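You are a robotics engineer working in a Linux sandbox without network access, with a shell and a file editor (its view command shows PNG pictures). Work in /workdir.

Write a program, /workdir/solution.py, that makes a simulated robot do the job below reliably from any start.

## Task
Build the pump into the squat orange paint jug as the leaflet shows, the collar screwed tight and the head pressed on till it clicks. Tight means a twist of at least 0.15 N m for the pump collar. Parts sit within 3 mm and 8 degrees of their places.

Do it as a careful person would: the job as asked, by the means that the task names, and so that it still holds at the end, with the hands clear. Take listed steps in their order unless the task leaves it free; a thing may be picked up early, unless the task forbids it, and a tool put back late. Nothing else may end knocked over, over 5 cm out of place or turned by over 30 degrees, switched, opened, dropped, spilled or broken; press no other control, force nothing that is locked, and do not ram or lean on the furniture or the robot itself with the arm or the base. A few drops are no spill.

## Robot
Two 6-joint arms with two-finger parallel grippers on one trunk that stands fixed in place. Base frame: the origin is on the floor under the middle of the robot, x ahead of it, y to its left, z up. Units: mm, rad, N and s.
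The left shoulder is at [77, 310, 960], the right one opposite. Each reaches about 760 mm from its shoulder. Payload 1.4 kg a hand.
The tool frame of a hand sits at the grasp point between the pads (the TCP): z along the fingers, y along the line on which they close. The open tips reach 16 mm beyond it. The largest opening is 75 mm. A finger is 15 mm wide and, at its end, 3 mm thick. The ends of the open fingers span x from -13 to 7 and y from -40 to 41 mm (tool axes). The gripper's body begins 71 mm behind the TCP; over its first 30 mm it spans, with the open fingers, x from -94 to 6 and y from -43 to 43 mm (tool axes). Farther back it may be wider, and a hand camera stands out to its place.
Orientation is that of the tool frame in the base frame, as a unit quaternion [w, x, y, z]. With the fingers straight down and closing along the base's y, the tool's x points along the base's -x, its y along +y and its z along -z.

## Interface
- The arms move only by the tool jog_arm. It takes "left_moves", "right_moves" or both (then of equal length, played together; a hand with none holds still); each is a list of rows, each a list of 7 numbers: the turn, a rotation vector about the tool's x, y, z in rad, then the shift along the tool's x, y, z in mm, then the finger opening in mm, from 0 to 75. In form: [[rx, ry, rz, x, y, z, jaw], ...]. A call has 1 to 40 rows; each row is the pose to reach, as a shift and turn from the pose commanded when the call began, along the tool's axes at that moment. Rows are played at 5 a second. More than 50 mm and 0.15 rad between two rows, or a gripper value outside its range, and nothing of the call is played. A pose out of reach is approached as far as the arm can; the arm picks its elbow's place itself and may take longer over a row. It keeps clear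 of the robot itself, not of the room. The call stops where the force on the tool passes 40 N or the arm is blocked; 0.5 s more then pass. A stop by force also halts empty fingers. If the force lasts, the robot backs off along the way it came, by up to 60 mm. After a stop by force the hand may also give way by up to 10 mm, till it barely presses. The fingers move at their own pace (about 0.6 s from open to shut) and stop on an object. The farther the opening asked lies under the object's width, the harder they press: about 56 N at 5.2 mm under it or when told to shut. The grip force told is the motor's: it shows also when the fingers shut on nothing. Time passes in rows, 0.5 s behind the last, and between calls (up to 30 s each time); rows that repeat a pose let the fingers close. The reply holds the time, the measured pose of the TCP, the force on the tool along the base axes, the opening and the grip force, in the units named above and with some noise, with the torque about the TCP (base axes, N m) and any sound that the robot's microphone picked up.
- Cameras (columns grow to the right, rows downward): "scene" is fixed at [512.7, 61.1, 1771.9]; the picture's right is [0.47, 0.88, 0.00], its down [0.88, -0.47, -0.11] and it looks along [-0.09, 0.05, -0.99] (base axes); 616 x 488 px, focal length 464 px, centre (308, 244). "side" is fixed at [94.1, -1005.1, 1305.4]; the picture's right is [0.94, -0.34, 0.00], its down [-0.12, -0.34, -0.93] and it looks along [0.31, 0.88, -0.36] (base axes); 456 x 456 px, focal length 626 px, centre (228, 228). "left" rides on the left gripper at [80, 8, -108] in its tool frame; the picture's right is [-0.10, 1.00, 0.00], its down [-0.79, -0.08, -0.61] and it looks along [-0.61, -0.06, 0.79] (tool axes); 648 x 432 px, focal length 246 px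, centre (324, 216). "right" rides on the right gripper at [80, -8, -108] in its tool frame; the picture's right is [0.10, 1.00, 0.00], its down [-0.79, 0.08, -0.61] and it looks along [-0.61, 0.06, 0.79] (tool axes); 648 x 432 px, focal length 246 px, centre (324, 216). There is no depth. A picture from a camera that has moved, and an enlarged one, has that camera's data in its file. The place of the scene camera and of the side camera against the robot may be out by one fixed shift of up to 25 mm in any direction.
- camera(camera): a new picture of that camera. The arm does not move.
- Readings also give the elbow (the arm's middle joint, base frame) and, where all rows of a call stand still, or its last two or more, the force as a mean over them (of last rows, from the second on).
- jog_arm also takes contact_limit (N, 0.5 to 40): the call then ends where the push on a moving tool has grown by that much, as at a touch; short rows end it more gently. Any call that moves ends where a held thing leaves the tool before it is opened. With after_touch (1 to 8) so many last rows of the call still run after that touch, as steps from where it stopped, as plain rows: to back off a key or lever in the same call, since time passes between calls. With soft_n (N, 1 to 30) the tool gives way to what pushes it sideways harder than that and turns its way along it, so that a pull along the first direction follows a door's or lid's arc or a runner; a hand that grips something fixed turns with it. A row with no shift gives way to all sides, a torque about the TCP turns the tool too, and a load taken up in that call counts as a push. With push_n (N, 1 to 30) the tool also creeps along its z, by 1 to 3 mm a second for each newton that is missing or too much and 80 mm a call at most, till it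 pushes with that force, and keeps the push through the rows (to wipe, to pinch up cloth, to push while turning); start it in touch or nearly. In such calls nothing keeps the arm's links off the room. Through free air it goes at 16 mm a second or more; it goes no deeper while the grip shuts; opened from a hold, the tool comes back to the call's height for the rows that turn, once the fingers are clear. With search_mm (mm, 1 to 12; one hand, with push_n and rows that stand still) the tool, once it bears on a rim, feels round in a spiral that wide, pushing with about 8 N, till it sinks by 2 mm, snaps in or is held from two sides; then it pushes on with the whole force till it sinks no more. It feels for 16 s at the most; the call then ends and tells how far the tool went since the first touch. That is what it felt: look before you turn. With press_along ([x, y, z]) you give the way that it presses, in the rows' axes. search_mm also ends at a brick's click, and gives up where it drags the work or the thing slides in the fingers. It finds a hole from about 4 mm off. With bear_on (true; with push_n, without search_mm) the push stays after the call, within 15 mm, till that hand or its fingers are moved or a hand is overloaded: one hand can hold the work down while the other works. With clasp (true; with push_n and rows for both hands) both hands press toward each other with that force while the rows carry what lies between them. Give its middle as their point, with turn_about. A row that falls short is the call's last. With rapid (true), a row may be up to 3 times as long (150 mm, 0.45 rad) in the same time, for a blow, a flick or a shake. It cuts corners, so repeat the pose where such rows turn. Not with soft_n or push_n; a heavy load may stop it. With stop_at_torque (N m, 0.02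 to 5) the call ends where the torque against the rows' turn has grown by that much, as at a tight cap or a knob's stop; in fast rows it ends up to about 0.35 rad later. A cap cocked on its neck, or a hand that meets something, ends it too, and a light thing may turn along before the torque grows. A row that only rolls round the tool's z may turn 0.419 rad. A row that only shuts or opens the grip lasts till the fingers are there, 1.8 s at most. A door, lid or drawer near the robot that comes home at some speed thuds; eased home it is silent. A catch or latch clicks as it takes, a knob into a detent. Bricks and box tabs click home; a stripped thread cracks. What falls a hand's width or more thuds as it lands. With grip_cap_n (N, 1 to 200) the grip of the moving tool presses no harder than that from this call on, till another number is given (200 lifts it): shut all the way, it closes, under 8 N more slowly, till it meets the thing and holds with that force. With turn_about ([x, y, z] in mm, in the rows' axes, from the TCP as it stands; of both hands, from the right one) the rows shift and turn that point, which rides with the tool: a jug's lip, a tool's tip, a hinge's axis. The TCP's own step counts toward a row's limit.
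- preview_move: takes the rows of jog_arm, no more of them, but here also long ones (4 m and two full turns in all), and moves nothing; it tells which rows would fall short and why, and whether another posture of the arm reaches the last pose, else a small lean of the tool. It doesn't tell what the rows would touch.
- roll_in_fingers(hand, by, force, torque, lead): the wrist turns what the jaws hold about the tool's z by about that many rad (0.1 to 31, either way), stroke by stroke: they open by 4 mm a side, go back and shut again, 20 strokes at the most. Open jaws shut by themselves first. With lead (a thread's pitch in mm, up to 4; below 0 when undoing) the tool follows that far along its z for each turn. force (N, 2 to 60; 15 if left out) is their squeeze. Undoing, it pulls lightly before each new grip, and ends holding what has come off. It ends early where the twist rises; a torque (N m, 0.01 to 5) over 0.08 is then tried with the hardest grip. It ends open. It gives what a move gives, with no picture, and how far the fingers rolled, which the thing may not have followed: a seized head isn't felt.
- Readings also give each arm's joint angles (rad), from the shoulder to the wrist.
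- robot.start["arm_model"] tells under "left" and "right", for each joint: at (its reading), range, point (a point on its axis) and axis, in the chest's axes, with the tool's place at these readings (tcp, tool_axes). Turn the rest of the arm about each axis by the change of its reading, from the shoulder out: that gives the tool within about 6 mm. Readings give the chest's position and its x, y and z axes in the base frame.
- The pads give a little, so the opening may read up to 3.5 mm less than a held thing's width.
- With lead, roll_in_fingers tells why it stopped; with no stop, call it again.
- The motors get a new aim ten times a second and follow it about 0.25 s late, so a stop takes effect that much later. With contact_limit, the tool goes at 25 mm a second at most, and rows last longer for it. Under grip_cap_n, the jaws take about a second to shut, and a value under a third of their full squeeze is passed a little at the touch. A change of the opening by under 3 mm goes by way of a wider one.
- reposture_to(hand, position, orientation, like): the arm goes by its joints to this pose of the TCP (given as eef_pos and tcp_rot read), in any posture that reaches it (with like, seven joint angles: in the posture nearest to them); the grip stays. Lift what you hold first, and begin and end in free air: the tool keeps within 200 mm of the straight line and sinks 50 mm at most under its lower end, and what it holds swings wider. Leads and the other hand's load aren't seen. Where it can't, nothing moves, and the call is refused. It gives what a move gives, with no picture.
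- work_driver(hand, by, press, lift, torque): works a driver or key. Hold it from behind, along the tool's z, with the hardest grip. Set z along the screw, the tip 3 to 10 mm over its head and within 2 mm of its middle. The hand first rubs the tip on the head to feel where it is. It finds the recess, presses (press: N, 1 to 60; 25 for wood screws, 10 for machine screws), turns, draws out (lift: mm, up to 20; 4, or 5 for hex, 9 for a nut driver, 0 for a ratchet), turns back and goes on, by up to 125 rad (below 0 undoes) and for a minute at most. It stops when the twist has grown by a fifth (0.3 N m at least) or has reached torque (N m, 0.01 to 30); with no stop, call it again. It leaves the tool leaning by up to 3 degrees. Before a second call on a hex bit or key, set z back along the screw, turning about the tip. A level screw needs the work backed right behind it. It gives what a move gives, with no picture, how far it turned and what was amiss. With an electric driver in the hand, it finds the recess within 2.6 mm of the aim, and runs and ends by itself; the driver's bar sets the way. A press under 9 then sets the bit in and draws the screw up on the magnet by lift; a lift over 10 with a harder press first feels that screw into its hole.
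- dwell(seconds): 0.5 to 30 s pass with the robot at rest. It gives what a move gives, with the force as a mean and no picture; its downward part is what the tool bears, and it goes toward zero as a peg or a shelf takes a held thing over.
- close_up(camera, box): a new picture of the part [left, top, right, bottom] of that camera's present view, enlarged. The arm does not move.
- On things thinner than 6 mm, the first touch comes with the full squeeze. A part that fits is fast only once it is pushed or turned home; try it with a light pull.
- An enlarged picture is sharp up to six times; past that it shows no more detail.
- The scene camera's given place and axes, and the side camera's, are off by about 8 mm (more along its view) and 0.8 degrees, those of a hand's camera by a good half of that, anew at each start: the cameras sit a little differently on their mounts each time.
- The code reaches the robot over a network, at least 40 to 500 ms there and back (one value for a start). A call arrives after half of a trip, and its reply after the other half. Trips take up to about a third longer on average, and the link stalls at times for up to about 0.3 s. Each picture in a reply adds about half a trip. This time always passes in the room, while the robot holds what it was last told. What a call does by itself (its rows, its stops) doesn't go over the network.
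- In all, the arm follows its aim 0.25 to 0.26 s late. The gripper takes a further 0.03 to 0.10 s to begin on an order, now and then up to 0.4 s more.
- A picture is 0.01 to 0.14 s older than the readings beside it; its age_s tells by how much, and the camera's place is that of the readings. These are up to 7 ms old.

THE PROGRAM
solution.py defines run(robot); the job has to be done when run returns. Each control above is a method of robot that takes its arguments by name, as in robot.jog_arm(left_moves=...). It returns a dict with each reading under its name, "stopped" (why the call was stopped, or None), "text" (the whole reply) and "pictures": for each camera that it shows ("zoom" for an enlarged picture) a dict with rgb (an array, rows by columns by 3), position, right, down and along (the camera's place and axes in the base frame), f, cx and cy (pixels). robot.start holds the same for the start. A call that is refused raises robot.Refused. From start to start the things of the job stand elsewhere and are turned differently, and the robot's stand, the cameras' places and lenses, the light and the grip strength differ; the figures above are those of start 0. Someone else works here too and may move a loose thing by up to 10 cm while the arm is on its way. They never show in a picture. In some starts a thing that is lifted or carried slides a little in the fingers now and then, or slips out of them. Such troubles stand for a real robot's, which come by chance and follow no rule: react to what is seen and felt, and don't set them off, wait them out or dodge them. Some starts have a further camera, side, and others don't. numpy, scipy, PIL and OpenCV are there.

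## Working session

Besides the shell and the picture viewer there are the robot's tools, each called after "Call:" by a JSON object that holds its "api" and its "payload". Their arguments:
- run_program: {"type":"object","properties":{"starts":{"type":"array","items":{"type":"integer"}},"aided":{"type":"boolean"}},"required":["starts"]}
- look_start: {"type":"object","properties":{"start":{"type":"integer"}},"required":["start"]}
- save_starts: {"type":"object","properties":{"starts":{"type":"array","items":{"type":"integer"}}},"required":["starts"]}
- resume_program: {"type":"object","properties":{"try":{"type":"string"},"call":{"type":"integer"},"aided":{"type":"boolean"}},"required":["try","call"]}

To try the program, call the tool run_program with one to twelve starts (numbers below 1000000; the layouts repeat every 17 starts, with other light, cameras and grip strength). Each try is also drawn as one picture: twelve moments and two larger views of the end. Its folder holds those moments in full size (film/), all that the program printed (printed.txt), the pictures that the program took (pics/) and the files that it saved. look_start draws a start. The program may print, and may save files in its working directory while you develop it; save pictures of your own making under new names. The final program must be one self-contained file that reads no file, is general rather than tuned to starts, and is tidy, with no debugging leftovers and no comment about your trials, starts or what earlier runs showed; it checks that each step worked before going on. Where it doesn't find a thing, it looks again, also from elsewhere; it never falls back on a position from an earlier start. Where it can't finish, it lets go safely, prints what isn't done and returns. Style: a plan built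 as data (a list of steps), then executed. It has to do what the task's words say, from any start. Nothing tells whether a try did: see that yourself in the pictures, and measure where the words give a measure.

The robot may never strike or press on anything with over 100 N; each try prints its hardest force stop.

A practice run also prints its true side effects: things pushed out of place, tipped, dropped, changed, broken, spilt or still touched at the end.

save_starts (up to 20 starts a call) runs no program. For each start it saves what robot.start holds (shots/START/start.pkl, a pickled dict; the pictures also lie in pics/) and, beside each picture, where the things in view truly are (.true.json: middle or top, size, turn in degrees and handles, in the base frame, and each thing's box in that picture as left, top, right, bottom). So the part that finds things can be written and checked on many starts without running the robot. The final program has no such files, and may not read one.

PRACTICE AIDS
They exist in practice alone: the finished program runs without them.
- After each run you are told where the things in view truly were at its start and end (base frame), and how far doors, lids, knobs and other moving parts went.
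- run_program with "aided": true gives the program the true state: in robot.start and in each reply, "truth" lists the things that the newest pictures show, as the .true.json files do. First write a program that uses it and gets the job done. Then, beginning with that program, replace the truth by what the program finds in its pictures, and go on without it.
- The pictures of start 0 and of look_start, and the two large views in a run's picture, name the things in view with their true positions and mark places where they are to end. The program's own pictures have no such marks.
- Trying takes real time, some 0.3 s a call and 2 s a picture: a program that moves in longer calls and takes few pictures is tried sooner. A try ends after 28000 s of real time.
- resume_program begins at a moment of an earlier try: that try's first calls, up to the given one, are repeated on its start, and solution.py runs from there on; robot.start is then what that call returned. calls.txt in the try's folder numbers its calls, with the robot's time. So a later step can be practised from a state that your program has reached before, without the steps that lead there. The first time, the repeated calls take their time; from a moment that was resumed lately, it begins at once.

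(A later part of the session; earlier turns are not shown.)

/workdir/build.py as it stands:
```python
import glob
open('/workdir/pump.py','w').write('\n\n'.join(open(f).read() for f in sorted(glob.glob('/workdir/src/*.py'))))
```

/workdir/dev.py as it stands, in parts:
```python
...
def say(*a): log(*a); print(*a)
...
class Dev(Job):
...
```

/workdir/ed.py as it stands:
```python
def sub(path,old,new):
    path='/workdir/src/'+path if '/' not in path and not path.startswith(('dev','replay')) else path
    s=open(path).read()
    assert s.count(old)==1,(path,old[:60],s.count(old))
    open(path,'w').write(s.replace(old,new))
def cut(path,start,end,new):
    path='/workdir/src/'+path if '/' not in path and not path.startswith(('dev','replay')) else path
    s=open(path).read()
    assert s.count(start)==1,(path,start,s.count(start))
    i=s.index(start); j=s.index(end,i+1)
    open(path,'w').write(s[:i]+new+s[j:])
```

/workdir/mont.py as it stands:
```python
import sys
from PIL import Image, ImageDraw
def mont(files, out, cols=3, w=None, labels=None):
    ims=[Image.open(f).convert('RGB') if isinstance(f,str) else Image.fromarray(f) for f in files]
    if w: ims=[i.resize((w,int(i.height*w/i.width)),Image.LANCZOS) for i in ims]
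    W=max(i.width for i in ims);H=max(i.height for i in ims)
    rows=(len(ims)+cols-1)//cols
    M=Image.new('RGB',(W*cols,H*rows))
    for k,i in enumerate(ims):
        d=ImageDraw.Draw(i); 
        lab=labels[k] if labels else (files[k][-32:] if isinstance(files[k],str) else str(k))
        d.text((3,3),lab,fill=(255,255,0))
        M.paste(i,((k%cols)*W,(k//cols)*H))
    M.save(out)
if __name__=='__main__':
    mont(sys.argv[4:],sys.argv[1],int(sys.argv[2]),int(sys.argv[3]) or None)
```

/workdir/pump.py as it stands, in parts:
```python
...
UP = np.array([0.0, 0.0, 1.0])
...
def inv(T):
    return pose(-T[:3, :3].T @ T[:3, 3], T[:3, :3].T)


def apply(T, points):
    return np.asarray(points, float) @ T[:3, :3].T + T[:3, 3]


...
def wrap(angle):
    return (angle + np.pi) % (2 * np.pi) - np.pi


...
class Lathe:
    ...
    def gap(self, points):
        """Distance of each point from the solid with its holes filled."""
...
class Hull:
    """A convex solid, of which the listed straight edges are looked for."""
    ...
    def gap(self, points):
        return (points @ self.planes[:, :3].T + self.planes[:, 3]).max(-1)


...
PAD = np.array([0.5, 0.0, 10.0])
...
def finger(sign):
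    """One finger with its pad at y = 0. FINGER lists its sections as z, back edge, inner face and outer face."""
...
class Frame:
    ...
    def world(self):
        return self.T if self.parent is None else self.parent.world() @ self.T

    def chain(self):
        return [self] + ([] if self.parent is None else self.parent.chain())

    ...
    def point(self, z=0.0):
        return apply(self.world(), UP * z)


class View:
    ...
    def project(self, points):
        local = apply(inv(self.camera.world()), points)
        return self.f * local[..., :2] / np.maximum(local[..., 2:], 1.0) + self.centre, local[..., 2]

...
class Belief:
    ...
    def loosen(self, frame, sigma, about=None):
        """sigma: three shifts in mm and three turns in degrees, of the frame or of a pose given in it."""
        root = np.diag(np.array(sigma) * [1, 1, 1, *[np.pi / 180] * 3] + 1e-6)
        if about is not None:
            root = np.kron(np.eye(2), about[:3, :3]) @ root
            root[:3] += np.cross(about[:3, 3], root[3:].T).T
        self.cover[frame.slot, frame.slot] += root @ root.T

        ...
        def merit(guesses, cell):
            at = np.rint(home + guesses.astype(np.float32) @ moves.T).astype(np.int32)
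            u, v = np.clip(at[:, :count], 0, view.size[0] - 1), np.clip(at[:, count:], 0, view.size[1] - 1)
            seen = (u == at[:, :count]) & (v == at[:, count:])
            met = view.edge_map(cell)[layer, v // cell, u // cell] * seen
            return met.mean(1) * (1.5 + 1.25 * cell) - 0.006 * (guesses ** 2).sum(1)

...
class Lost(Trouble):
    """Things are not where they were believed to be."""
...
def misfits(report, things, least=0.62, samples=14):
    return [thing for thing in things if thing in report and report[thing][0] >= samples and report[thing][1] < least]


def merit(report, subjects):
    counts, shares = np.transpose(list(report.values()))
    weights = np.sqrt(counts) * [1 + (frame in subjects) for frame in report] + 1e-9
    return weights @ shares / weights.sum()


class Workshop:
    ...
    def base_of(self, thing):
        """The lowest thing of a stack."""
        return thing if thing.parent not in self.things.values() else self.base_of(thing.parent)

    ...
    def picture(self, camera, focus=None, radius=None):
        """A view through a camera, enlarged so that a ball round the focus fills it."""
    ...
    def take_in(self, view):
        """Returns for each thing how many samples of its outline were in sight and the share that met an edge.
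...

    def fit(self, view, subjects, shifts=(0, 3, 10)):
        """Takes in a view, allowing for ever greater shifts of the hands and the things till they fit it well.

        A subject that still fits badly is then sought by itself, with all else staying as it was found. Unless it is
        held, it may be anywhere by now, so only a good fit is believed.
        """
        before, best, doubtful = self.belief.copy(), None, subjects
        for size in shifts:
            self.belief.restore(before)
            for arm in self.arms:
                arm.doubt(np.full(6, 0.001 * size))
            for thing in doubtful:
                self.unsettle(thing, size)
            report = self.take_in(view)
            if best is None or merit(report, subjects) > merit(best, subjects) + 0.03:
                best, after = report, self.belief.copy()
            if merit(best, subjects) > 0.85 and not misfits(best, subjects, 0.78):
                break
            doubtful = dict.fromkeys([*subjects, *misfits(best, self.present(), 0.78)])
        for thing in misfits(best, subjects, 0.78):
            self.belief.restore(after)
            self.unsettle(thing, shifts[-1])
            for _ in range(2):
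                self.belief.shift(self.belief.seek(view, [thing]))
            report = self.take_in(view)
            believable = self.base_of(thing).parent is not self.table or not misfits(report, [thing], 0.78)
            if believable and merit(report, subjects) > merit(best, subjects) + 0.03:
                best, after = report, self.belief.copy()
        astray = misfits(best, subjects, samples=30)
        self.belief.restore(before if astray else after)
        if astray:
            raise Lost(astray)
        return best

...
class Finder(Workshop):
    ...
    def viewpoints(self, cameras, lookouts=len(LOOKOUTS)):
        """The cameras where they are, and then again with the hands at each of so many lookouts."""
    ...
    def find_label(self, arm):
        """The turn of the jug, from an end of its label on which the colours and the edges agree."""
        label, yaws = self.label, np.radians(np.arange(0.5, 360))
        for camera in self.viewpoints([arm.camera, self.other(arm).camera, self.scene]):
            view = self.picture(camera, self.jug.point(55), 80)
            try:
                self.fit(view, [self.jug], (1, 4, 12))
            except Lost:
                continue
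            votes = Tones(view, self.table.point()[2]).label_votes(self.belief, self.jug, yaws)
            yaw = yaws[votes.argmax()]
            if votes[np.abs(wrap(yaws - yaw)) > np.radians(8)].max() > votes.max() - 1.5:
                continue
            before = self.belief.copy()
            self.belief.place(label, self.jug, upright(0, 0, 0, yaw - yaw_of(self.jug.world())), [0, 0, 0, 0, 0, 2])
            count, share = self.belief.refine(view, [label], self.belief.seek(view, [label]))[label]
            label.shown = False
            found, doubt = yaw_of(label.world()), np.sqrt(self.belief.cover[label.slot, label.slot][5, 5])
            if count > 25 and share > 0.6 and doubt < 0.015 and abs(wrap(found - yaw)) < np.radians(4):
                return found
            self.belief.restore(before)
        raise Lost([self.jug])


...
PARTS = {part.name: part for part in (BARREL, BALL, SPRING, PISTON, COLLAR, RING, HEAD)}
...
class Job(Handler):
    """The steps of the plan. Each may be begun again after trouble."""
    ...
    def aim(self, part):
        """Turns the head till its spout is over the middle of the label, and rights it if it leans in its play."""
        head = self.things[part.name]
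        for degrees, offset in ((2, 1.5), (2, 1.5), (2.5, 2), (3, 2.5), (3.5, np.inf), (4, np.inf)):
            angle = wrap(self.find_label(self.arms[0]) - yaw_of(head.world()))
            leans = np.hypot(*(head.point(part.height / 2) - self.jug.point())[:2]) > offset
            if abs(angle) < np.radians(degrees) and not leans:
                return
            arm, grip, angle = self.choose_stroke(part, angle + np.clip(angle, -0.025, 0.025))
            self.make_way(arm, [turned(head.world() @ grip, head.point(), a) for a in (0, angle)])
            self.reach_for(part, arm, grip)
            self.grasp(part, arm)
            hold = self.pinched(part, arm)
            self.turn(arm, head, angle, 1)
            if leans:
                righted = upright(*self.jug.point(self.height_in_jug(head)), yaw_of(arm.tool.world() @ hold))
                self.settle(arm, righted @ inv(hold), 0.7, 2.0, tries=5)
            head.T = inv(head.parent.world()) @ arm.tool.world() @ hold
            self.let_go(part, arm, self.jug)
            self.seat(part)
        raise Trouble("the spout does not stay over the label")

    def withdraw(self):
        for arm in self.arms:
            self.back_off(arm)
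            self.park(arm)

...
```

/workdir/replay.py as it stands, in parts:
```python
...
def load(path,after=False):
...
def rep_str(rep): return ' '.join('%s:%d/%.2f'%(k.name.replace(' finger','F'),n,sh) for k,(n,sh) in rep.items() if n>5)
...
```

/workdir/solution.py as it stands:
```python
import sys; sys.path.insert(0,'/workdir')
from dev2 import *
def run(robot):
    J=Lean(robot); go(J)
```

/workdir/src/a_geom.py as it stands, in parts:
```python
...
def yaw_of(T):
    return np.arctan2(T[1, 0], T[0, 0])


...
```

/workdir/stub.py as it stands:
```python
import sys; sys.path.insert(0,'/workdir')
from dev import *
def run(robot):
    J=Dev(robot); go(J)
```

```bash
cd /workdir && cat src/c_sight.py; cat replay.py
```

```text
# ---------------------------------------------------------------- what is believed about the room

SWELL = 0.15


class Frame:
    """A rigid thing or a camera, placed against its parent."""

    def __init__(self, name, parent, T, solids=()):
        self.name, self.parent, self.T, self.solids = name, parent, T, list(solids)
        self.slot = None
        self.shown = True
        self.rest = None

    def world(self):
        return self.T if self.parent is None else self.parent.world() @ self.T

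    def chain(self):
        return [self] + ([] if self.parent is None else self.parent.chain())

    def present(self):
        return all(link.shown for link in self.chain())

    def point(self, z=0.0):
        return apply(self.world(), UP * z)


class View:
    """A picture together with the frame of the camera that took it."""

    def __init__(self, camera, picture):
        self.camera = camera
        self.rgb = np.asarray(picture["rgb"], np.float32)
        self.f = picture["f"]
        self.centre = np.array([picture["cx"], picture["cy"]]) - 0.5
        self.size = np.array(self.rgb.shape[1::-1])
        self.smooth = cv2.GaussianBlur(self.rgb, (0, 0), 0.8)
        self.maps = {}

    def project(self, points):
        local = apply(inv(self.camera.world()), points)
        return self.f * local[..., :2] / np.maximum(local[..., 2:], 1.0) + self.centre, local[..., 2]

    def inside(self, pixels, margin=3):
        return ((pixels > margin) & (pixels < self.size - 1 - margin)).all(-1)

    def edge_map(self, cell):
        """Evidence for an edge in each cell of so many pixels, for eight directions of its normal."""
        if cell not in self.maps:
            smoothing = 1.0 + cell / 5
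            image = cv2.GaussianBlur(self.rgb, (0, 0), smoothing)
            gx, gy = (cv2.Scharr(image, -1, dx, 1 - dx, scale=1 / 32) for dx in (1, 0))
            xx, xy, yy = (cv2.transform(a * b, np.ones((1, 3))) for a, b in ((gx, gx), (gx, gy), (gy, gy)))
            power, norm = (xx + yy) / (xx + yy + (5.0 / smoothing) ** 2), np.sqrt((xx - yy) ** 2 + 4 * xy * xy) + 1e-6
            cosine, sine, layers = (xx - yy) / (2 * norm), xy / norm, []
            for angle in np.arange(8, dtype=np.float32) * np.float32(np.pi / 4):
                layer = power * np.square(np.square(0.5 + cosine * np.cos(angle) + sine * np.sin(angle)))
                layer = cv2.resize(layer, tuple(-(-self.size // cell)), interpolation=cv2.INTER_AREA)
                layers.append(cv2.GaussianBlur(layer, (0, 0), 1.2))
            self.maps[cell] = np.array(layers) - 0.7 * np.mean(layers, 0)
        return self.maps[cell]

    def edges_near(self, pixels, normals, span):
        """Offsets and strengths of the best few edges along each normal."""
        steps = np.arange(-span - 1, span + 1.01, 0.5 if span < 8 else 1.0)
        along = np.c_[-normals[:, 1], normals[:, 0]]
        profile = 0
        for side in (-1.5, 0.0, 1.5):
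            at = ((pixels + side * along)[:, None] + steps[None, :, None] * normals[:, None]).astype(np.float32)
            profile = profile + cv2.remap(self.smooth, at[..., 0], at[..., 1], cv2.INTER_CUBIC,
                                          borderMode=cv2.BORDER_REPLICATE) / 3
        pitch = steps[1] - steps[0]
        slope = np.linalg.norm(np.gradient(profile, pitch, axis=1), axis=2)
        before, here, after = slope[:, :-2], slope[:, 1:-1], slope[:, 2:]
        peaks = np.where((here >= before) & (here > after), here, 0)
        offsets = steps[1:-1] + pitch * 0.5 * (before - after) / np.minimum(before - 2 * here + after, -1e-6)
        best = np.argsort(-peaks, axis=1)[:, :4]
        strength = np.take_along_axis(peaks, best, 1)
        return np.where(strength > 0, np.take_along_axis(offsets, best, 1), 0), strength


class Belief:
    """All frames with their joint uncertainty; pictures refine it by matching the outlines of the known shapes."""

    def __init__(self):
        self.frames = []
        self.cover = np.zeros((0, 0))
        self.random = np.random.default_rng(0)

    def add(self, name, parent, T, solids=(), sigma=None):
        frame = Frame(name, parent, T, solids)
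        self.frames.append(frame)
        if sigma is not None:
            frame.slot = slice(len(self.cover), len(self.cover) + 6)
            self.cover = np.pad(self.cover, (0, 6))
            self.loosen(frame, sigma)
        return frame

    def loosen(self, frame, sigma, about=None):
        """sigma: three shifts in mm and three turns in degrees, of the frame or of a pose given in it."""
        root = np.diag(np.array(sigma) * [1, 1, 1, *[np.pi / 180] * 3] + 1e-6)
        if about is not None:
            root = np.kron(np.eye(2), about[:3, :3]) @ root
            root[:3] += np.cross(about[:3, 3], root[3:].T).T
        self.cover[frame.slot, frame.slot] += root @ root.T

    def carry(self, frame, matrix):
        self.cover[frame.slot, :] = matrix @ self.cover[frame.slot, :]
        self.cover[:, frame.slot] = self.cover[:, frame.slot] @ matrix.T

    def root(self):
        sizes, ways = np.linalg.eigh(self.cover)
        return ways * np.sqrt(sizes.clip(0) + 1e-10)

    def copy(self):
        return [(frame.T, frame.parent, frame.shown, frame.rest) for frame in self.frames], self.cover.copy()

    def restore(self, copy):
        for frame, state in zip(self.frames, copy[0]):
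            frame.T, frame.parent, frame.shown, frame.rest = state
        self.cover = copy[1].copy()

    def place(self, frame, parent, T, sigma, about=None):
        frame.parent, frame.T, frame.shown, frame.rest = parent, T, True, (T, np.array(sigma), about)
        self.cover[frame.slot, :] = self.cover[:, frame.slot] = 0
        self.loosen(frame, sigma, about)

    def jostle(self, frame, share):
        """Shakes a frame within the play that it was placed with: a share of what was learned since is lost."""
        T, sigma, about = frame.rest
        keep = np.r_[np.full(5, np.sqrt(1 - share ** 2)), 1]
        frame.T = T @ nudge(keep * twist_of(inv(T) @ frame.T))
        self.carry(frame, np.diag(keep))
        self.loosen(frame, share * sigma, about)

    def shift(self, delta):
        for frame in self.frames:
            if frame.slot is not None:
                frame.T = frame.T @ nudge(delta[frame.slot])

    def rates(self, frame, points, ways):
        """How far points that ride on the frame move along the given ways, for a change of each unknown."""
        J = np.zeros((len(points), len(self.cover)))
        for link in frame.chain():
            if link.slot is not None:
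                W = link.world()
                J[:, link.slot] = np.c_[ways @ W[:3, :3], np.cross(points - W[:3, 3], ways) @ W[:3, :3]]
        return J

    def tie(self, frame, camera, sigma):
        """Takes in that the camera sees the frame's origin in the believed direction, within sigma mm."""
        points = np.tile(frame.point(), (2, 1))
        across = swing(UP, unit(frame.point() - camera.point())).T[:2]
        J = self.rates(frame, points, across) - self.rates(camera, points, across)
        link = J @ self.cover
        self.cover = self.cover - link.T @ np.linalg.solve(link @ J.T + sigma ** 2 * np.eye(2), link)

    def in_sight(self, view, points, frames=None):
        """Which of the points lie in the picture with nothing known, or none of the given frames, in front of them."""
        pixels, depth = view.project(points)
        keep = view.inside(pixels) & (depth > 15)
        for frame in self.frames if frames is None else frames:
            if not frame.solids or not frame.present():
                continue
            back = inv(frame.world())
            eye, local = apply(back, view.camera.point()), apply(back, points)
            for solid in frame.solids:
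                near = keep & passes_within(eye, local, solid.centre, solid.reach)
                if near.any():
                    keep[near] = ~solid.hides(eye, local[near])
        return keep

    def outline(self, view, frames, gap=4.0):
        """The visible outline samples of the frames in a view."""
        eye = view.camera.point()
        found = []
        for index, frame in enumerate(frames):
            W = frame.world()
            for solid in frame.solids:
                pixel, depth = view.project(apply(W, solid.centre))
                if not solid.drawn or depth < 15:
                    continue
                if not view.inside(pixel, -2.5 * solid.reach * view.f / depth):
                    continue
                spacing = max(gap * depth / view.f, 0.4)
                points, tangents, normals = solid.outline(apply(inv(W), eye), spacing)
                ones = np.ones(len(points))
                found.append((apply(W, points), tangents @ W[:3, :3].T, normals @ W[:3, :3].T,
                              index * ones.astype(int), spacing * ones))
        if not found:
            return None
        points, tangents, normals, owner, spacing = (np.concatenate(x) for x in zip(*found))
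        pixels, depth = view.project(points)
        keep = self.in_sight(view, points + 0.2 * normals)
        if keep.sum() < 3:
            return None
        across = unit(view.project(points + 0.05 * tangents)[0] - pixels)[:, ::-1] * [1, -1]
        outward = ((view.project(points + 0.05 * normals)[0] - pixels) * across).sum(1) / 0.05
        samples = dict(points=points, pixels=pixels, normals=across, outward=outward, owner=owner, spacing=spacing,
                       scale=view.f / depth)
        return {key: value[keep] for key, value in samples.items()}

    def pixel_rates(self, view, frames, samples, directions):
        """How far each sample moves along a direction of the picture, for a change of each unknown."""
        W = view.camera.world()
        slant = (samples["pixels"] - view.centre) / view.f
        ways = (np.c_[directions, -(directions * slant).sum(1)] * samples["scale"][:, None]) @ W[:3, :3].T
        J = -self.rates(view.camera, samples["points"], ways)
        for index in np.unique(samples["owner"]):
            mine = samples["owner"] == index
            J[mine] += self.rates(frames[index], samples["points"][mine], ways[mine])
        return J

    def seek(self, view, frames):
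        """A wide random search for the change of the unknowns that lays the outlines on the picture's edges."""
        samples = self.outline(view, frames, 5.0)
        if samples is None:
            return np.zeros(len(self.cover))
        crowd = np.bincount(samples["owner"])[samples["owner"]]
        pick = self.random.random(len(crowd)) < 260 * crowd ** -0.5 / (crowd ** -0.5).sum()
        samples = {key: value[pick] for key, value in samples.items()}
        count = pick.sum()
        J = np.concatenate([self.pixel_rates(view, frames, samples, np.tile(d, (count, 1))) for d in np.eye(2)])
        root = self.root()
        _, sizes, basis = np.linalg.svd(J @ root / np.sqrt(count), full_matrices=False)
        basis, sizes = basis[sizes > 0.7], sizes[sizes > 0.7]
        if len(sizes) == 0 or sizes[0] < 1.5:
            return np.zeros(len(self.cover))
        moves = (J @ root @ basis.T).astype(np.float32)
        layer = np.round(np.arctan2(samples["normals"][:, 1], samples["normals"][:, 0]) * 8 / np.pi).astype(int) % 8
        home = samples["pixels"].T.ravel().astype(np.float32)

        def merit(guesses, cell):
            at = np.rint(home + guesses.astype(np.float32) @ moves.T).astype(np.int32)
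            u, v = np.clip(at[:, :count], 0, view.size[0] - 1), np.clip(at[:, count:], 0, view.size[1] - 1)
            seen = (u == at[:, :count]) & (v == at[:, count:])
            met = view.edge_map(cell)[layer, v // cell, u // cell] * seen
            return met.mean(1) * (1.5 + 1.25 * cell) - 0.006 * (guesses ** 2).sum(1)

        guesses = self.random.normal(size=(5000, len(sizes))) * np.clip(sizes / 8, 0.3, 1.2)
        guesses[0] = 0
        for cell, kept in ((4, 150), (4, 80), (2, 60), (2, 40), (2, 30), (1, 20), (1, 10), (1, 5)):
            order = np.argsort(-merit(guesses, cell))
            best = guesses[order[:kept]]
            jumps = self.random.normal(size=(1500, len(sizes))) * np.minimum(1.25 * cell / sizes, 0.6)
            jumps *= self.random.random(jumps.shape) < max(0.35, 2 / len(sizes))
            guesses = np.concatenate([best, best[self.random.integers(kept, size=len(jumps))] + jumps])
        return root @ basis.T @ best[0]

    def match(self, view, frames, width):
        """Linear equations that pull the outlines onto the edges within about width pixels of them."""
        samples = self.outline(view, frames)
        if samples is None:
            return None
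        samples["J"] = self.pixel_rates(view, frames, samples, samples["normals"])
        samples["offsets"], strength = view.edges_near(samples["pixels"], samples["normals"], np.ceil(2.5 * width + 1))
        rank = strength / strength.max(1)[:, None].clip(1e-3)
        samples["trust"] = strength ** 2 / (strength ** 2 + 3.0 ** 2) * rank ** 0.5
        samples["noise"] = 0.6 ** 2 + (0.12 * samples["scale"]) ** 2 * np.maximum(8 / samples["spacing"], 1)
        return samples

    @staticmethod
    def weigh(samples, moved, width):
        width = np.maximum(width, 0.12 * samples["scale"])[:, None]
        odds = samples["trust"] * np.exp(-0.5 * ((samples["offsets"] - moved[:, None]) / width) ** 2)
        total = odds.sum(1)
        return (odds * samples["offsets"]).sum(1) / (total + 1e-9), total / (total + 0.25)

    def refine(self, view, frames, start):
        """Takes in a view. Returns for each frame its count of visible samples and the share that met an edge.

        Light and shade make things look a little stouter or slimmer, so each outline may also swell as a whole.
        """
        size = len(self.cover)
        root = self.root()
        self.shift(start)
        done = np.linalg.solve(root, start)
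        for width in (3.0, 2.0, 1.4, 1.0):
            samples = self.match(view, frames, width)
            if samples is None:
                return {frame: (0, 0.0) for frame in frames}
            mine = samples["owner"][:, None] == np.arange(len(frames))
            A = np.c_[samples["J"] @ root, mine * SWELL * samples["outward"][:, None]]
            step = np.zeros(A.shape[1])
            for _ in range(4):
                target, met = self.weigh(samples, A @ step, width)
                weighted = A.T * met / samples["noise"]
                stiffness = np.eye(len(step)) + weighted @ A
                step = np.linalg.solve(stiffness, weighted @ target - np.pad(done, (0, len(frames))))
            self.shift(root @ step[:size])
            done += step[:size]
        cover = root @ np.linalg.inv(stiffness)[:size, :size] @ root.T
        self.cover = (cover + cover.T) / 2
        return {frame: (own.sum(), met @ own / (0.8 * max(own.sum(), 1))) for frame, own in zip(frames, mine.T)}
from dev import *
from mont import mont
import glob
class Dummy:
    Refused=Exception
    def __init__(s,n): s.start=pickle.load(open('/workdir/shots/%d/start.pkl'%(n%17),'rb'))
_J=None
def load(path,after=False):
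    global _J
    d=pickle.load(open(path,'rb'))
    if _J is None: _J=Job(Dummy(0))
    J=_J; fr=J.belief.frames; st,cov=d['after' if after else 'copy']
    J.belief.restore(([(T,None if p is None else fr[p],sh,r or (T,np.array([.6,.6,.2,.5,.5,0]),None)) for (T,p,sh),r in zip(st,d.get('rests',[None]*len(st)))],cov))
    for a in J.arms:
        a.held=next((t for t in J.things.values() if t.parent is a.tool),None)
    cam=next(f for f in fr if f.name==d['cam'])
    v=View(cam,dict(rgb=cv2.imdecode(d['jpg'],1),f=d['f'],cx=d['centre'][0]+.5,cy=d['centre'][1]+.5))
    return J,v,d
def rep_str(rep): return ' '.join('%s:%d/%.2f'%(k.name.replace(' finger','F'),n,sh) for k,(n,sh) in rep.items() if n>5)
def section(v,frame,rr,z0,z1,k=10):
    W=frame.world(); e=apply(inv(W),v.camera.point()); side=unit(np.cross(UP,e))
    R,Z=np.meshgrid(np.arange(-rr,rr,1/k),np.arange(z1,z0,-1/k)); P=apply(W,R[...,None]*side+Z[...,None]*UP)
    px=v.project(P)[0].astype(np.float32); im=np.clip(cv2.remap(v.rgb,px[...,0],px[...,1],cv2.INTER_CUBIC)*1.2,0,255).astype(np.uint8)
    for z in range(int(np.ceil(z0)),int(z1)+1):
        y=int(round((z1-z)*k)); cv2.line(im,(0,y),(14 if z%5==0 else 5,y),(255,0,0),1)
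        if z%10==0: cv2.putText(im,str(z),(16,y+4),0,.4,(255,0,0))
    for s in frame.solids:
        if isinstance(s,Lathe) and np.allclose(s.T,np.eye(4)):
            for r,z in s.rz:
                for sg in(1,-1): cv2.circle(im,(int(round((rr+sg*r)*k)),int(round((z1-z)*k))),2,(0,255,0),-1)
    return im
```

View /workdir/v/f333338.png

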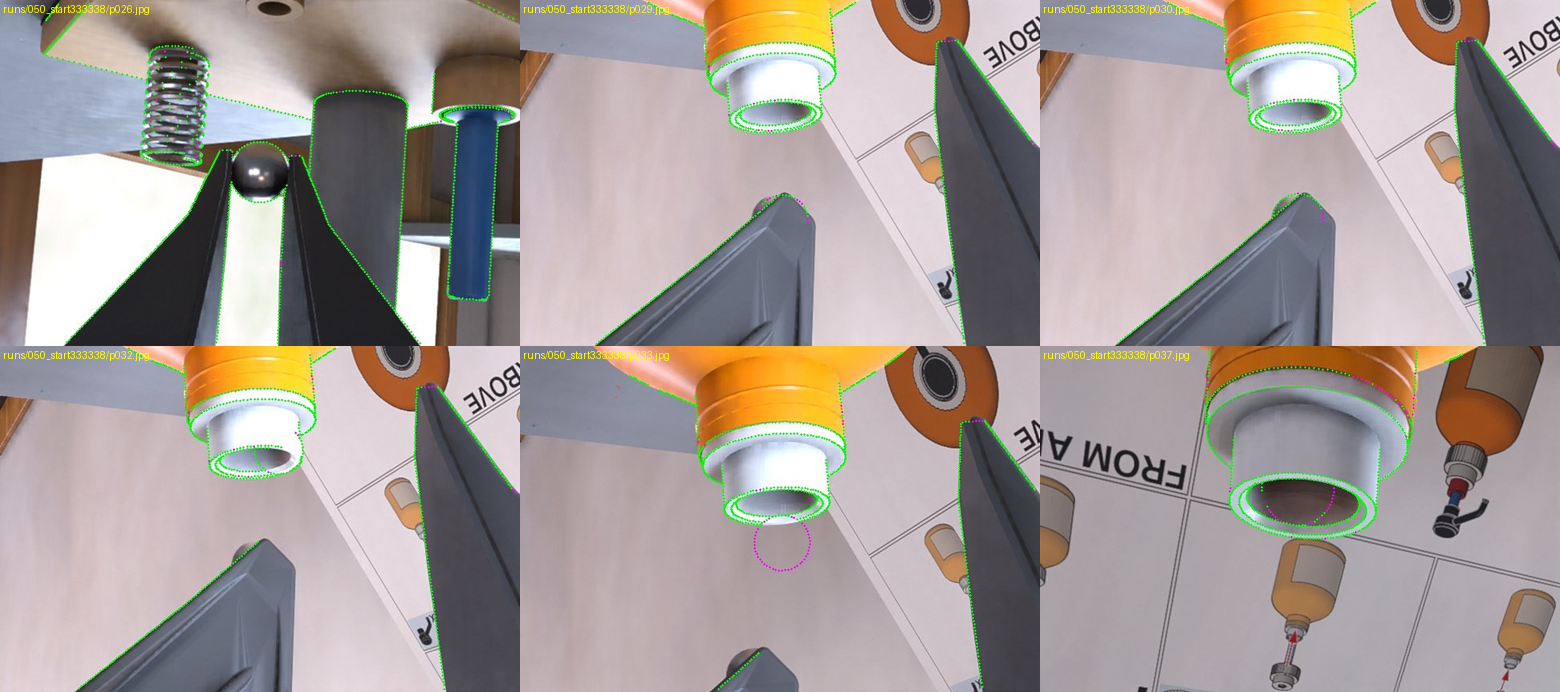

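```bash
cd /workdir && cat > t38.py <<'E'
from replay import *
for run in sys.argv[1:]:
    fs=sorted(glob.glob('runs/%s/p*.pkl'%run))[-7:]
    print(run)
    for f in fs:
        out=[]
        for after in (False,True):
            J,v,d=load(f,after); h=J.things['head']
            out.append('%.1f sd %.1f'%(np.degrees(yaw_of(h.world())),np.degrees(J.belief.cover[h.slot,h.slot][5,5]**.5)))
        print('  ',f[-8:-4],d['cam'][0],int(d['f']),' -> '.join(out))
E
python3 t38.py 050_start4033 050_start4152 050_start150003; python3 mont.py v/spout.png 3 520 runs/050_start4033/p13{4,5,6}.jpg runs/050_start4152/p14{0,1,2}.jpg; grep -n "def skin" -A8 src/a_geom.py; grep -n "def gap" -A8 src/a_geom.py
```

```text
050_start4033
   p131 l 1473 -62.2 sd 0.3 -> -62.3 sd 0.3
   p132 r 245 -62.3 sd 0.3 -> -62.3 sd 0.2
   p133 r 655 -62.3 sd 0.2 -> -62.3 sd 0.2
   p134 r 860 -62.3 sd 0.2 -> -62.3 sd 0.2
   p135 l 1473 -161.4 sd 3.0 -> -161.4 sd 3.0
   p136 r 573 -161.4 sd 3.0 -> -159.2 sd 0.7
   p137 l 1473 -159.2 sd 0.7 -> -159.4 sd 0.7
050_start4152
   p137 l 1473 -61.3 sd 0.4 -> -61.6 sd 0.4
   p138 r 245 -61.6 sd 0.4 -> -61.2 sd 0.3
   p139 r 639 -61.2 sd 0.3 -> -61.1 sd 0.3
   p140 r 846 -61.1 sd 0.3 -> -61.1 sd 0.3
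   p141 l 1473 -158.6 sd 3.0 -> -156.9 sd 1.1
   p142 r 570 -156.9 sd 1.1 -> -157.0 sd 0.5
   p143 l 1473 -157.0 sd 0.5 -> -157.3 sd 0.5
050_start150003
   p129 l 1054 -65.1 sd 0.4 -> -65.4 sd 0.4
   p130 r 245 -65.4 sd 0.4 -> -64.8 sd 0.3
   p131 r 680 -64.8 sd 0.3 -> -64.8 sd 0.3
   p132 r 862 -64.8 sd 0.3 -> -64.8 sd 0.3
   p133 l 1473 -61.0 sd 3.0 -> -61.5 sd 0.5
   p134 r 667 -61.5 sd 0.5 -> -61.2 sd 0.4
   p135 l 1054 -61.2 sd 0.4 -> -61.3 sd 0.4
153:    def skin(self):
154-        rz = np.concatenate([np.linspace(p, q, int(np.linalg.norm(q - p) / 15) + 1, endpoint=False)
155-                             for p, q in zip(self.rz, self.rz[1:])])
156-        a = np.arange(8) * np.pi / 4
157-        return apply(self.T, np.concatenate([np.c_[r * np.cos(a), r * np.sin(a), 0 * a + z] for r, z in rz if r > 1]))
158-
159-    def gap(self, points):
160-        """Distance of each point from the solid with its holes filled."""
161-        local = apply(inv(self.T), points)
--
269:    def skin(self):
270-        return self.centre + self.reach * np.r_[np.eye(3), -np.eye(3)]
271-
272-    def gap(self, points):
273-        return np.linalg.norm(points - self.centre, axis=-1) - self.reach
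274-
275-
276-class Label:
277-    """A rectangle wrapped on an upright cylinder, with its middle toward -y."""
159:    def gap(self, points):
160-        """Distance of each point from the solid with its holes filled."""
161-        local = apply(inv(self.T), points)
162-        rz = np.stack([np.hypot(local[..., 0], local[..., 1]), local[..., 2]], -1)
163-        low, high = np.minimum(self.rz[:-1], self.rz[1:]), np.maximum(self.rz[:-1], self.rz[1:])
164-        gaps = np.full(rz.shape[:-1], np.inf)
165-        for (_, z0), (r, z1) in zip(low, high):
166-            out, over = rz[..., 0] - r, np.maximum(z0 - rz[..., 1], rz[..., 1] - z1)
167-            gaps = np.minimum(gaps, np.hypot(out.clip(0), over.clip(0)) + np.maximum(out, over).clip(None, 0))
--
237:    def gap(self, points):
238-        return (points @ self.planes[:, :3].T + self.planes[:, 3]).max(-1)
239-
240-
241-def box(xs, ys, zs, rims=()):
242-    """A box; its rim is looked for at each of the heights in rims."""
243-    round_it = [(xs[0], ys[0]), (xs[1], ys[0]), (xs[1], ys[1]), (xs[0], ys[1])]
244-    edges = [((*round_it[i - 1], z), (*round_it[i], z)) for z in rims for i in range(4)]
245-    return Hull([(*xy, z) for xy in round_it for z in zs], edges)
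--
272:    def gap(self, points):
273-        return np.linalg.norm(points - self.centre, axis=-1) - self.reach
274-
275-
276-class Label:
277-    """A rectangle wrapped on an upright cylinder, with its middle toward -y."""
278-
279-    def __init__(self, radius, half_angle, low, high):
280-        self.radius, self.half_angle, self.low, self.high = radius, half_angle, low, high
--
297:    def gap(self, points):
298-        return np.full(points.shape[:-1], np.inf)
299-
300-
301-def passes_within(eye, points, centre, radius):
302-    d = points - eye
303-    t = np.clip(d @ (centre - eye) / (d * d).sum(1), 0, 1)
304-    return np.linalg.norm(eye + t[:, None] * d - centre, axis=1) < radius
```

View /workdir/v/spout.png

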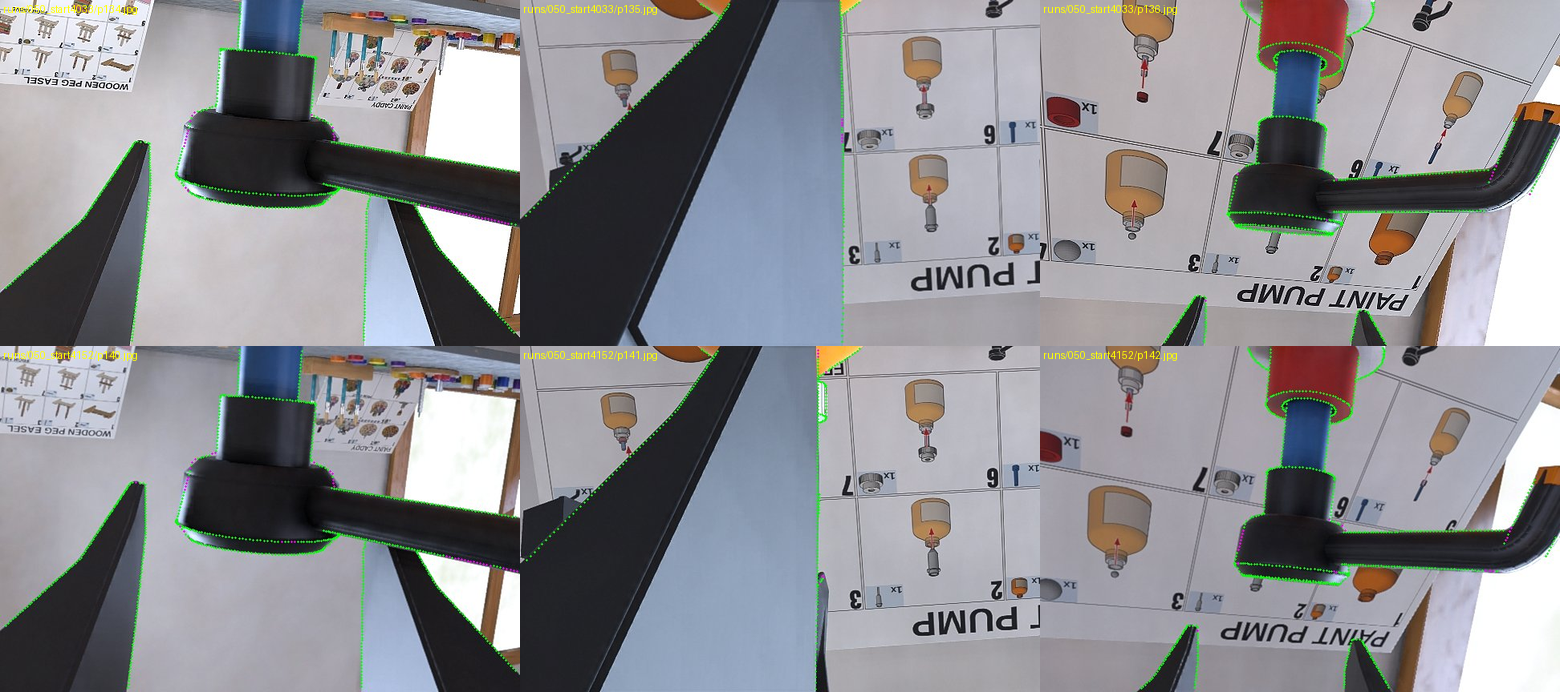

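```bash
cd /workdir && python3 - <<'E'
from ed import *
sub('e_shop.py','''    def fit(self, view, subjects, shifts=(0, 3, 10)):
''','''    def loads_in_hand(self):
        """Whether all that the hands hold is believed to lie at their pads."""
        return all(arm.held.solids[0].gap(apply(inv(arm.held.T), PAD)) < 6 for arm in self.arms if arm.held)

    def fit(self, view, subjects, shifts=(0, 3, 10)):
''')
sub('e_shop.py','''            if best is None or merit(report, subjects) > merit(best, subjects) + 0.03:
''','''            if best is None or self.loads_in_hand() and merit(report, subjects) > merit(best, subjects) + 0.03:
''')
sub('e_shop.py','''            believable = self.base_of(thing).parent is not self.table or not misfits(report, [thing], 0.78)
''','''            believable = not misfits(report, [thing], 0.78) if self.table in thing.chain() else self.loads_in_hand()
''')
s=open('src/f_find.py').read()
s+='''
    def find_spout(self):
        """The turn of the head, which shows best from above."""
        head = self.things["head"]
        self.belief.loosen(head, [0, 0, 0, 0, 0, 3])
        for camera in self.viewpoints([self.scene] + [arm.camera for arm in self.arms]):
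            with suppress(Lost):
                self.fit(self.picture(camera, apply(head.world(), head.solids[1].centre), 70), [head])
                if self.belief.turn_doubt(head) < 0.015:
                    return yaw_of(head.world())
        raise Lost([head])
'''
open('src/f_find.py','w').write(s)
sub('f_find.py','np.sqrt(self.belief.cover[label.slot, label.slot][5, 5])','self.belief.turn_doubt(label)')
sub('c_sight.py','''    def copy(self):
''','''    def turn_doubt(self, frame):
        """How far the frame's turn about its own upright may be out, in rad."""
        return np.sqrt(self.cover[frame.slot, frame.slot][5, 5])

    def copy(self):
''')
sub('g_job.py','''            angle = wrap(self.find_label(self.arms[0]) - yaw_of(head.world()))
''','''            self.withdraw()
            angle = wrap(self.find_label(self.arms[0]) - self.find_spout())
''')
E
python3 build.py; awk 'length>120' pump.py; tail -22 src/f_find.py | head -12
cat >> dev.py <<'E'
def _spout(s):
    b=np.degrees(yaw_of(s.things['head'].world())); r=Job.find_spout(s)
    say('SPOUT %.1f -> %.1f sd %.2f label %.1f'%(b,np.degrees(r),np.degrees(s.belief.turn_doubt(s.things['head'])),np.degrees(yaw_of(s.label.world()))),'off',(s.things['head'].point(14)-s.jug.point())[:2]); return r
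Dev.find_spout=_spout
E
cat > t39.py <<'E'
from replay import *
J,v,d=load('runs/050_start333338/p029.pkl'); b=J.things['ball']
for k in range(6):
    J,v,d=load('runs/050_start333338/p029.pkl'); r=J.fit(v,[b,J.things['barrel']]); print(rep_str(r),apply(b.T,UP*7))
import collections
g=collections.defaultdict(list)
for run in sorted(glob.glob('runs/04[0-9]_*')+glob.glob('runs/050_*')):
    if '333338' in run: continue
    m={}
    for f in sorted(glob.glob(run+'/p*.pkl')):
        d=pickle.load(open(f,'rb')); fr=J.belief.frames
        for (T,p,sh),F in zip(d['copy'][0],fr):
            if p is not None and fr[p].name.endswith('hand') and F.name in PARTS:
                m[F.name]=max(m.get(F.name,-99),float(F.solids[0].gap(apply(inv(T),PAD))))
    for k,x in m.items(): g[k].append((round(x,1),run[5:]))
for k,x in g.items(): x.sort(); print(k,x[len(x)//2][0],x[-3:])
E
python3 t39.py
```

```text
            if votes[np.abs(wrap(yaws - yaw)) > np.radians(8)].max() > votes.max() - 1.5:
                continue
            before = self.belief.copy()
            self.belief.place(label, self.jug, upright(0, 0, 0, yaw - yaw_of(self.jug.world())), [0, 0, 0, 0, 0, 2])
            count, share = self.belief.refine(view, [label], self.belief.seek(view, [label]))[label]
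            label.shown = False
            found, doubt = yaw_of(label.world()), self.belief.turn_doubt(label)
            if count > 25 and share > 0.6 and doubt < 0.015 and abs(wrap(found - yaw)) < np.radians(4):
                return found
            self.belief.restore(before)
        raise Lost([self.jug])

jug:144/0.95 barrel:311/0.95 ball:19/0.78 leftF:171/0.92 rightF:81/0.99 [-1.7  0.1 14.2]
jug:143/0.96 barrel:318/0.95 ball:24/0.76 leftF:171/0.90 rightF:81/1.00 [ 3.   0.1 13.6]
jug:144/0.96 barrel:312/0.95 ball:25/0.75 leftF:171/0.90 rightF:81/0.99 [ 3.   0.1 14. ]
jug:144/0.96 barrel:312/0.95 ball:20/0.72 leftF:171/0.90 rightF:81/0.99 [-1.6  0.1 14.1]
jug:144/0.95 barrel:311/0.95 ball:19/0.78 leftF:171/0.92 rightF:81/0.99 [-1.7  0.1 14.1]
jug:144/0.94 barrel:311/0.95 ball:24/0.53 leftF:171/0.90 rightF:81/0.98 [ 2.1  0.1 14.6]
barrel -0.3 [(2.2, '046_start4060'), (6.0, '050_start4101'), (6.5, '046_start4027')]
ball -0.7 [(16.2, '049_start4080'), (24.6, '050_start77001'), (301.3, '045_start4040')]
spring -0.7 [(15.9, '040_start4027'), (16.1, '040_start4031'), (16.8, '043_start4040')]
piston -4.0 [(-2.2, '047_start4069'), (-2.0, '040_start4035'), (-1.2, '047_start4072')]
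collar -5.6 [(-4.3, '043_start4038'), (-4.3, '046_start4060'), (-3.8, '047_start4072')]
ring -1.9 [(-0.3, '050_start4101'), (-0.1, '040_start4031'), (3.0, '040_start4036')]
head -1.5 [(-0.6, '040_start4031'), (-0.6, '050_start999983'), (-0.1, '045_start4058')]
```

```bash
cd /workdir && grep -B8 -A4 TROUBLE runs/050_start4101/dev.log | cut -c1-180; cat > t40.py <<'E'
from replay import *
ims=[]
for f in ('050_start333338/p029','050_start333338/p047'):
    J,v,d=load('runs/%s.pkl'%f,True); arm=J.arms[1]
    e=apply(inv(arm.tool.world()),v.camera.point()); print(e)
    k=12; X,Z=np.meshgrid(np.arange(-40,15,1/k),np.arange(-20,25,1/k))
    im=None
    y=np.sign(e[1])*(6.5+3)
    px=v.project(apply(arm.tool.world(),np.dstack([X,0*X+y,Z])))[0].astype(np.float32)
    im=np.clip(cv2.remap(v.rgb,px[...,0],px[...,1],cv2.INTER_CUBIC)*1.2,0,255).astype(np.uint8)
    for sg,col in ((np.sign(e[1]),(0,255,0)),(-np.sign(e[1]),(255,0,0))):
      for j in (2,3):
        P=[(s[1],sg*(6.5+s[j]),s[0]) for s in FINGER[::-1]]+[(6.5,sg*(6.5+s[j]),s[0]) for s in FINGER]
        P=np.array(P); t=(y-e[1])/(P[:,1]-e[1]); Q=e+(P-e)*t[:,None]
        cv2.polylines(im,[np.c_[(Q[:,0]+40)*k,(Q[:,2]+20)*k].astype(np.int32)],False,col,1)
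    ims.append(im)
mont(ims,'v/finger.png',2)
E
python3 t40.py
```

```text
p020 #40 left f860 0.2s dtool [0.5 0.4 3.3] held [ 3.6 -0.   0.9 -0.   0.3  0.1] jug:396/0.95 barrel:228/0.94
  #42 settle l True calls 2 from [ 0.8 -0.3 -2.4] left [ 0.5 -0.  -1.6] tol 0.7 2.0
p021 #43 right f1473 0.2s dtool [-0.2  0.3  0.2] held [-0.  -0.   0.2  0.   0.  -0. ] jug:410/0.97 barrel:207/0.98 board:164/0.95 rightF:60/0.84
p022 #44 left f855 0.2s dtool [0. 0. 0.] held [ 0. -0.  0. -0. -0.  0.] jug:389/0.96 barrel:233/0.96
LINED barrel 63 pics 4 off [ 1.2 -0.5  2.4] tilt 0.6
  #45 DIP barrel 73.8 -9.4 -> 63.4 moved [ -2.1   2.3 -10.4] dq [ 0.3 15.7  1.2  0.5  3.6 -0.1] F [-2.7  0.4  0.7]
  #46 bear l 6 push 0 asked [ -1.4   0.8 -14.2] err [-1.3 -1.6 -2.7] F [ 1.9 -1.3  1. ] T10 [-0.2  0.7  0. ] w 24.9
  #47 EVENT jog_arm ['stopped in row 7 (left hand): the held thing left the tool; the commanded pose is now the measured one']
TROUBLE call 47 pic 23 Lost('it has lost the barrel')
  #48 jaws l 18.3 -> 17.7 F [ 0.1  0.7 -0.6] grip 0.0
p023 #49 left f598 0.2s dtool [ 0.8 -0.5 -0.3] jug:326/0.80 barrel:395/0.76 leftF:61/0.98 leftF:53/0.96
p024 #50 right f1140 0.2s dtool [-0.1  0.6 -0.3] jug:200/0.96 barrel:351/0.97 board:248/0.93 rightF:99/0.94
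p025 #51 left f613 0.2s dtool [-0.1  0.1 -0.1] jug:185/0.97 barrel:300/0.90 leftF:48/0.98 leftF:43/0.95
[-31.9 278.1 -61.3]
[  6.6 280.4   0.5]
```

View /workdir/v/finger.png

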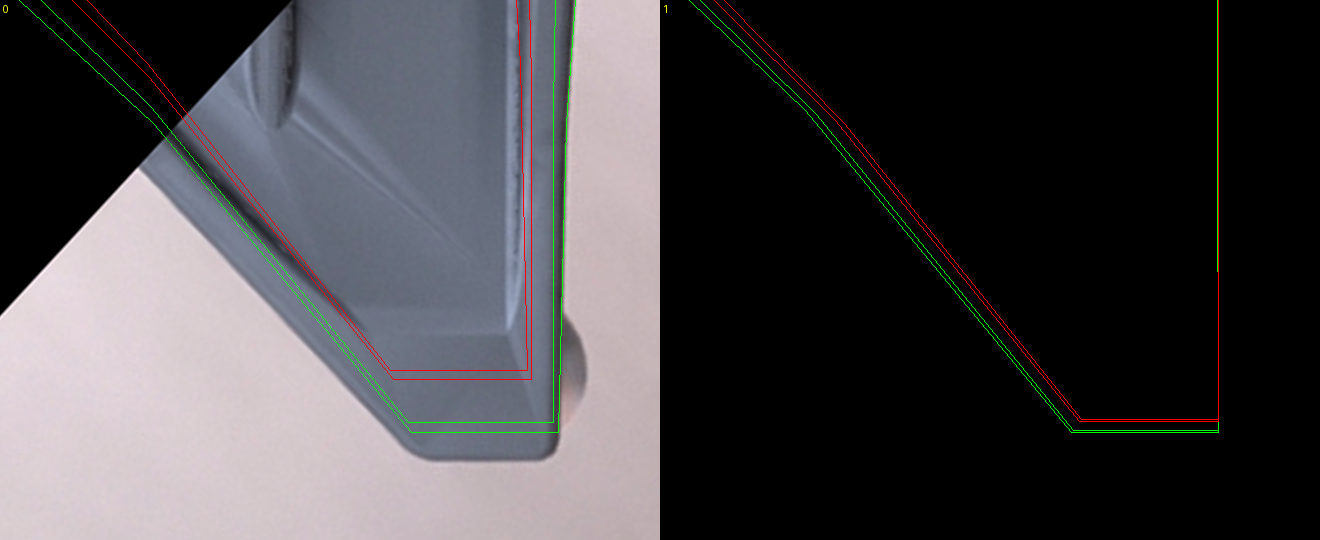

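```bash
cd /workdir && nproc && cat > t41.py <<'E'
import os; os.environ['OMP_NUM_THREADS']=os.environ['OPENBLAS_NUM_THREADS']='1'
from replay import *
import multiprocessing as mp
def finger2(sign):
    solids = []
    for k, sections in enumerate(zip(FINGER, FINGER[1:])):
        c = [(x, sign * y, z) for z, back, inner, outer in sections for x in (back, 6.5) for y in (inner, outer)]
        e = [(c[3], c[7]), (c[0], c[4]), (c[2], c[3]), (c[2], c[0]),(c[1],c[3])]
        solids.append(Hull(c, e[:(5, 2, 0)[k]]))
    return solids
def work(run):
    cv2.setNumThreads(1); out=[]; last=None
    for l in open(run+'/dev.log'):
        w=l.split()
        if l.startswith('===== 3'): break
        if not l.startswith('p') or w[1]==last: continue
        last=w[1]
        if 'held' not in l or ' barrel:' not in l or int(w[3][1:])<900: continue
        res=[]
        for fn in (finger,finger2):
            J,v,d=load(run+'/'+w[0]+'.pkl'); b=J.things['ball']
            arm=next((a for a in J.arms if a.held is b),None)
            if arm is None or v.camera is arm.camera: break
            for a in J.arms:
                for F,sg in zip(a.fingers,(1,-1)): F.solids=fn(sg)
            p=apply(b.T,UP*7); r=J.take_in(v)
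            res+=[r[b][0],r[b][1],*(apply(b.T,UP*7)-p)[::2],sum(r[f][0] for f in arm.fingers),sum(r[f][0]*r[f][1] for f in arm.fingers)/max(1,sum(r[f][0] for f in arm.fingers))]
        if res: out.append(res)
    return out
with mp.Pool(6) as P: R=np.array(sum(P.map(work,[r for r in sorted(glob.glob('runs/04[79]_*')+glob.glob('runs/050_*')) if '333338' not in r]),[]))
np.set_printoptions(precision=2)
for X in (R[:,:6],R[:,6:]): print(len(X),'mean',X.mean(0),'sd',X.std(0),'ball<.78',((X[:,1]<.78)&(X[:,0]>=14)).sum())
E
timeout 550 python3 t41.py
```

```text
2
79 mean [28.1   0.9  -0.14  0.14 99.24  0.96] sd [ 2.8   0.05  0.22  0.35 26.03  0.05] ball<.78 2
79 mean [ 26.89   0.93   0.05  -0.63 115.3    0.93] sd [ 3.28  0.05  0.31  0.62 26.89  0.05] ball<.78 1
```

```bash
cd /workdir && python3 - <<'E'
from ed import *
sub('e_shop.py','''        return all(arm.held.solids[0].gap(apply(inv(arm.held.T), PAD)) < 6 for arm in self.arms if arm.held)
''','''        return all(arm.held.solids[0].gap(apply(inv(arm.held.T) @ arm.fingers[0].T, PAD)) < 0.4 * arm.width
                   for arm in self.arms if arm.held)
''')
E
python3 build.py; awk 'length>120' pump.py; head -5 t39.py | head -4 > t42.py; python3 t42.py; cp stub.py solution.py
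```

```text
jug:144/0.95 barrel:311/0.95 ball:19/0.78 leftF:171/0.92 rightF:81/0.99 [-1.7  0.1 14.2]
jug:143/0.96 barrel:318/0.95 ball:24/0.76 leftF:171/0.90 rightF:81/1.00 [ 3.   0.1 13.6]
jug:144/0.96 barrel:312/0.95 ball:25/0.75 leftF:171/0.90 rightF:81/0.99 [ 3.   0.1 14. ]
jug:144/0.96 barrel:312/0.95 ball:20/0.72 leftF:171/0.90 rightF:81/0.99 [-1.6  0.1 14.1]
jug:144/0.95 barrel:311/0.95 ball:19/0.78 leftF:171/0.92 rightF:81/0.99 [-1.7  0.1 14.1]
jug:144/0.94 barrel:311/0.95 ball:24/0.53 leftF:171/0.90 rightF:81/0.98 [ 2.1  0.1 14.6]
```

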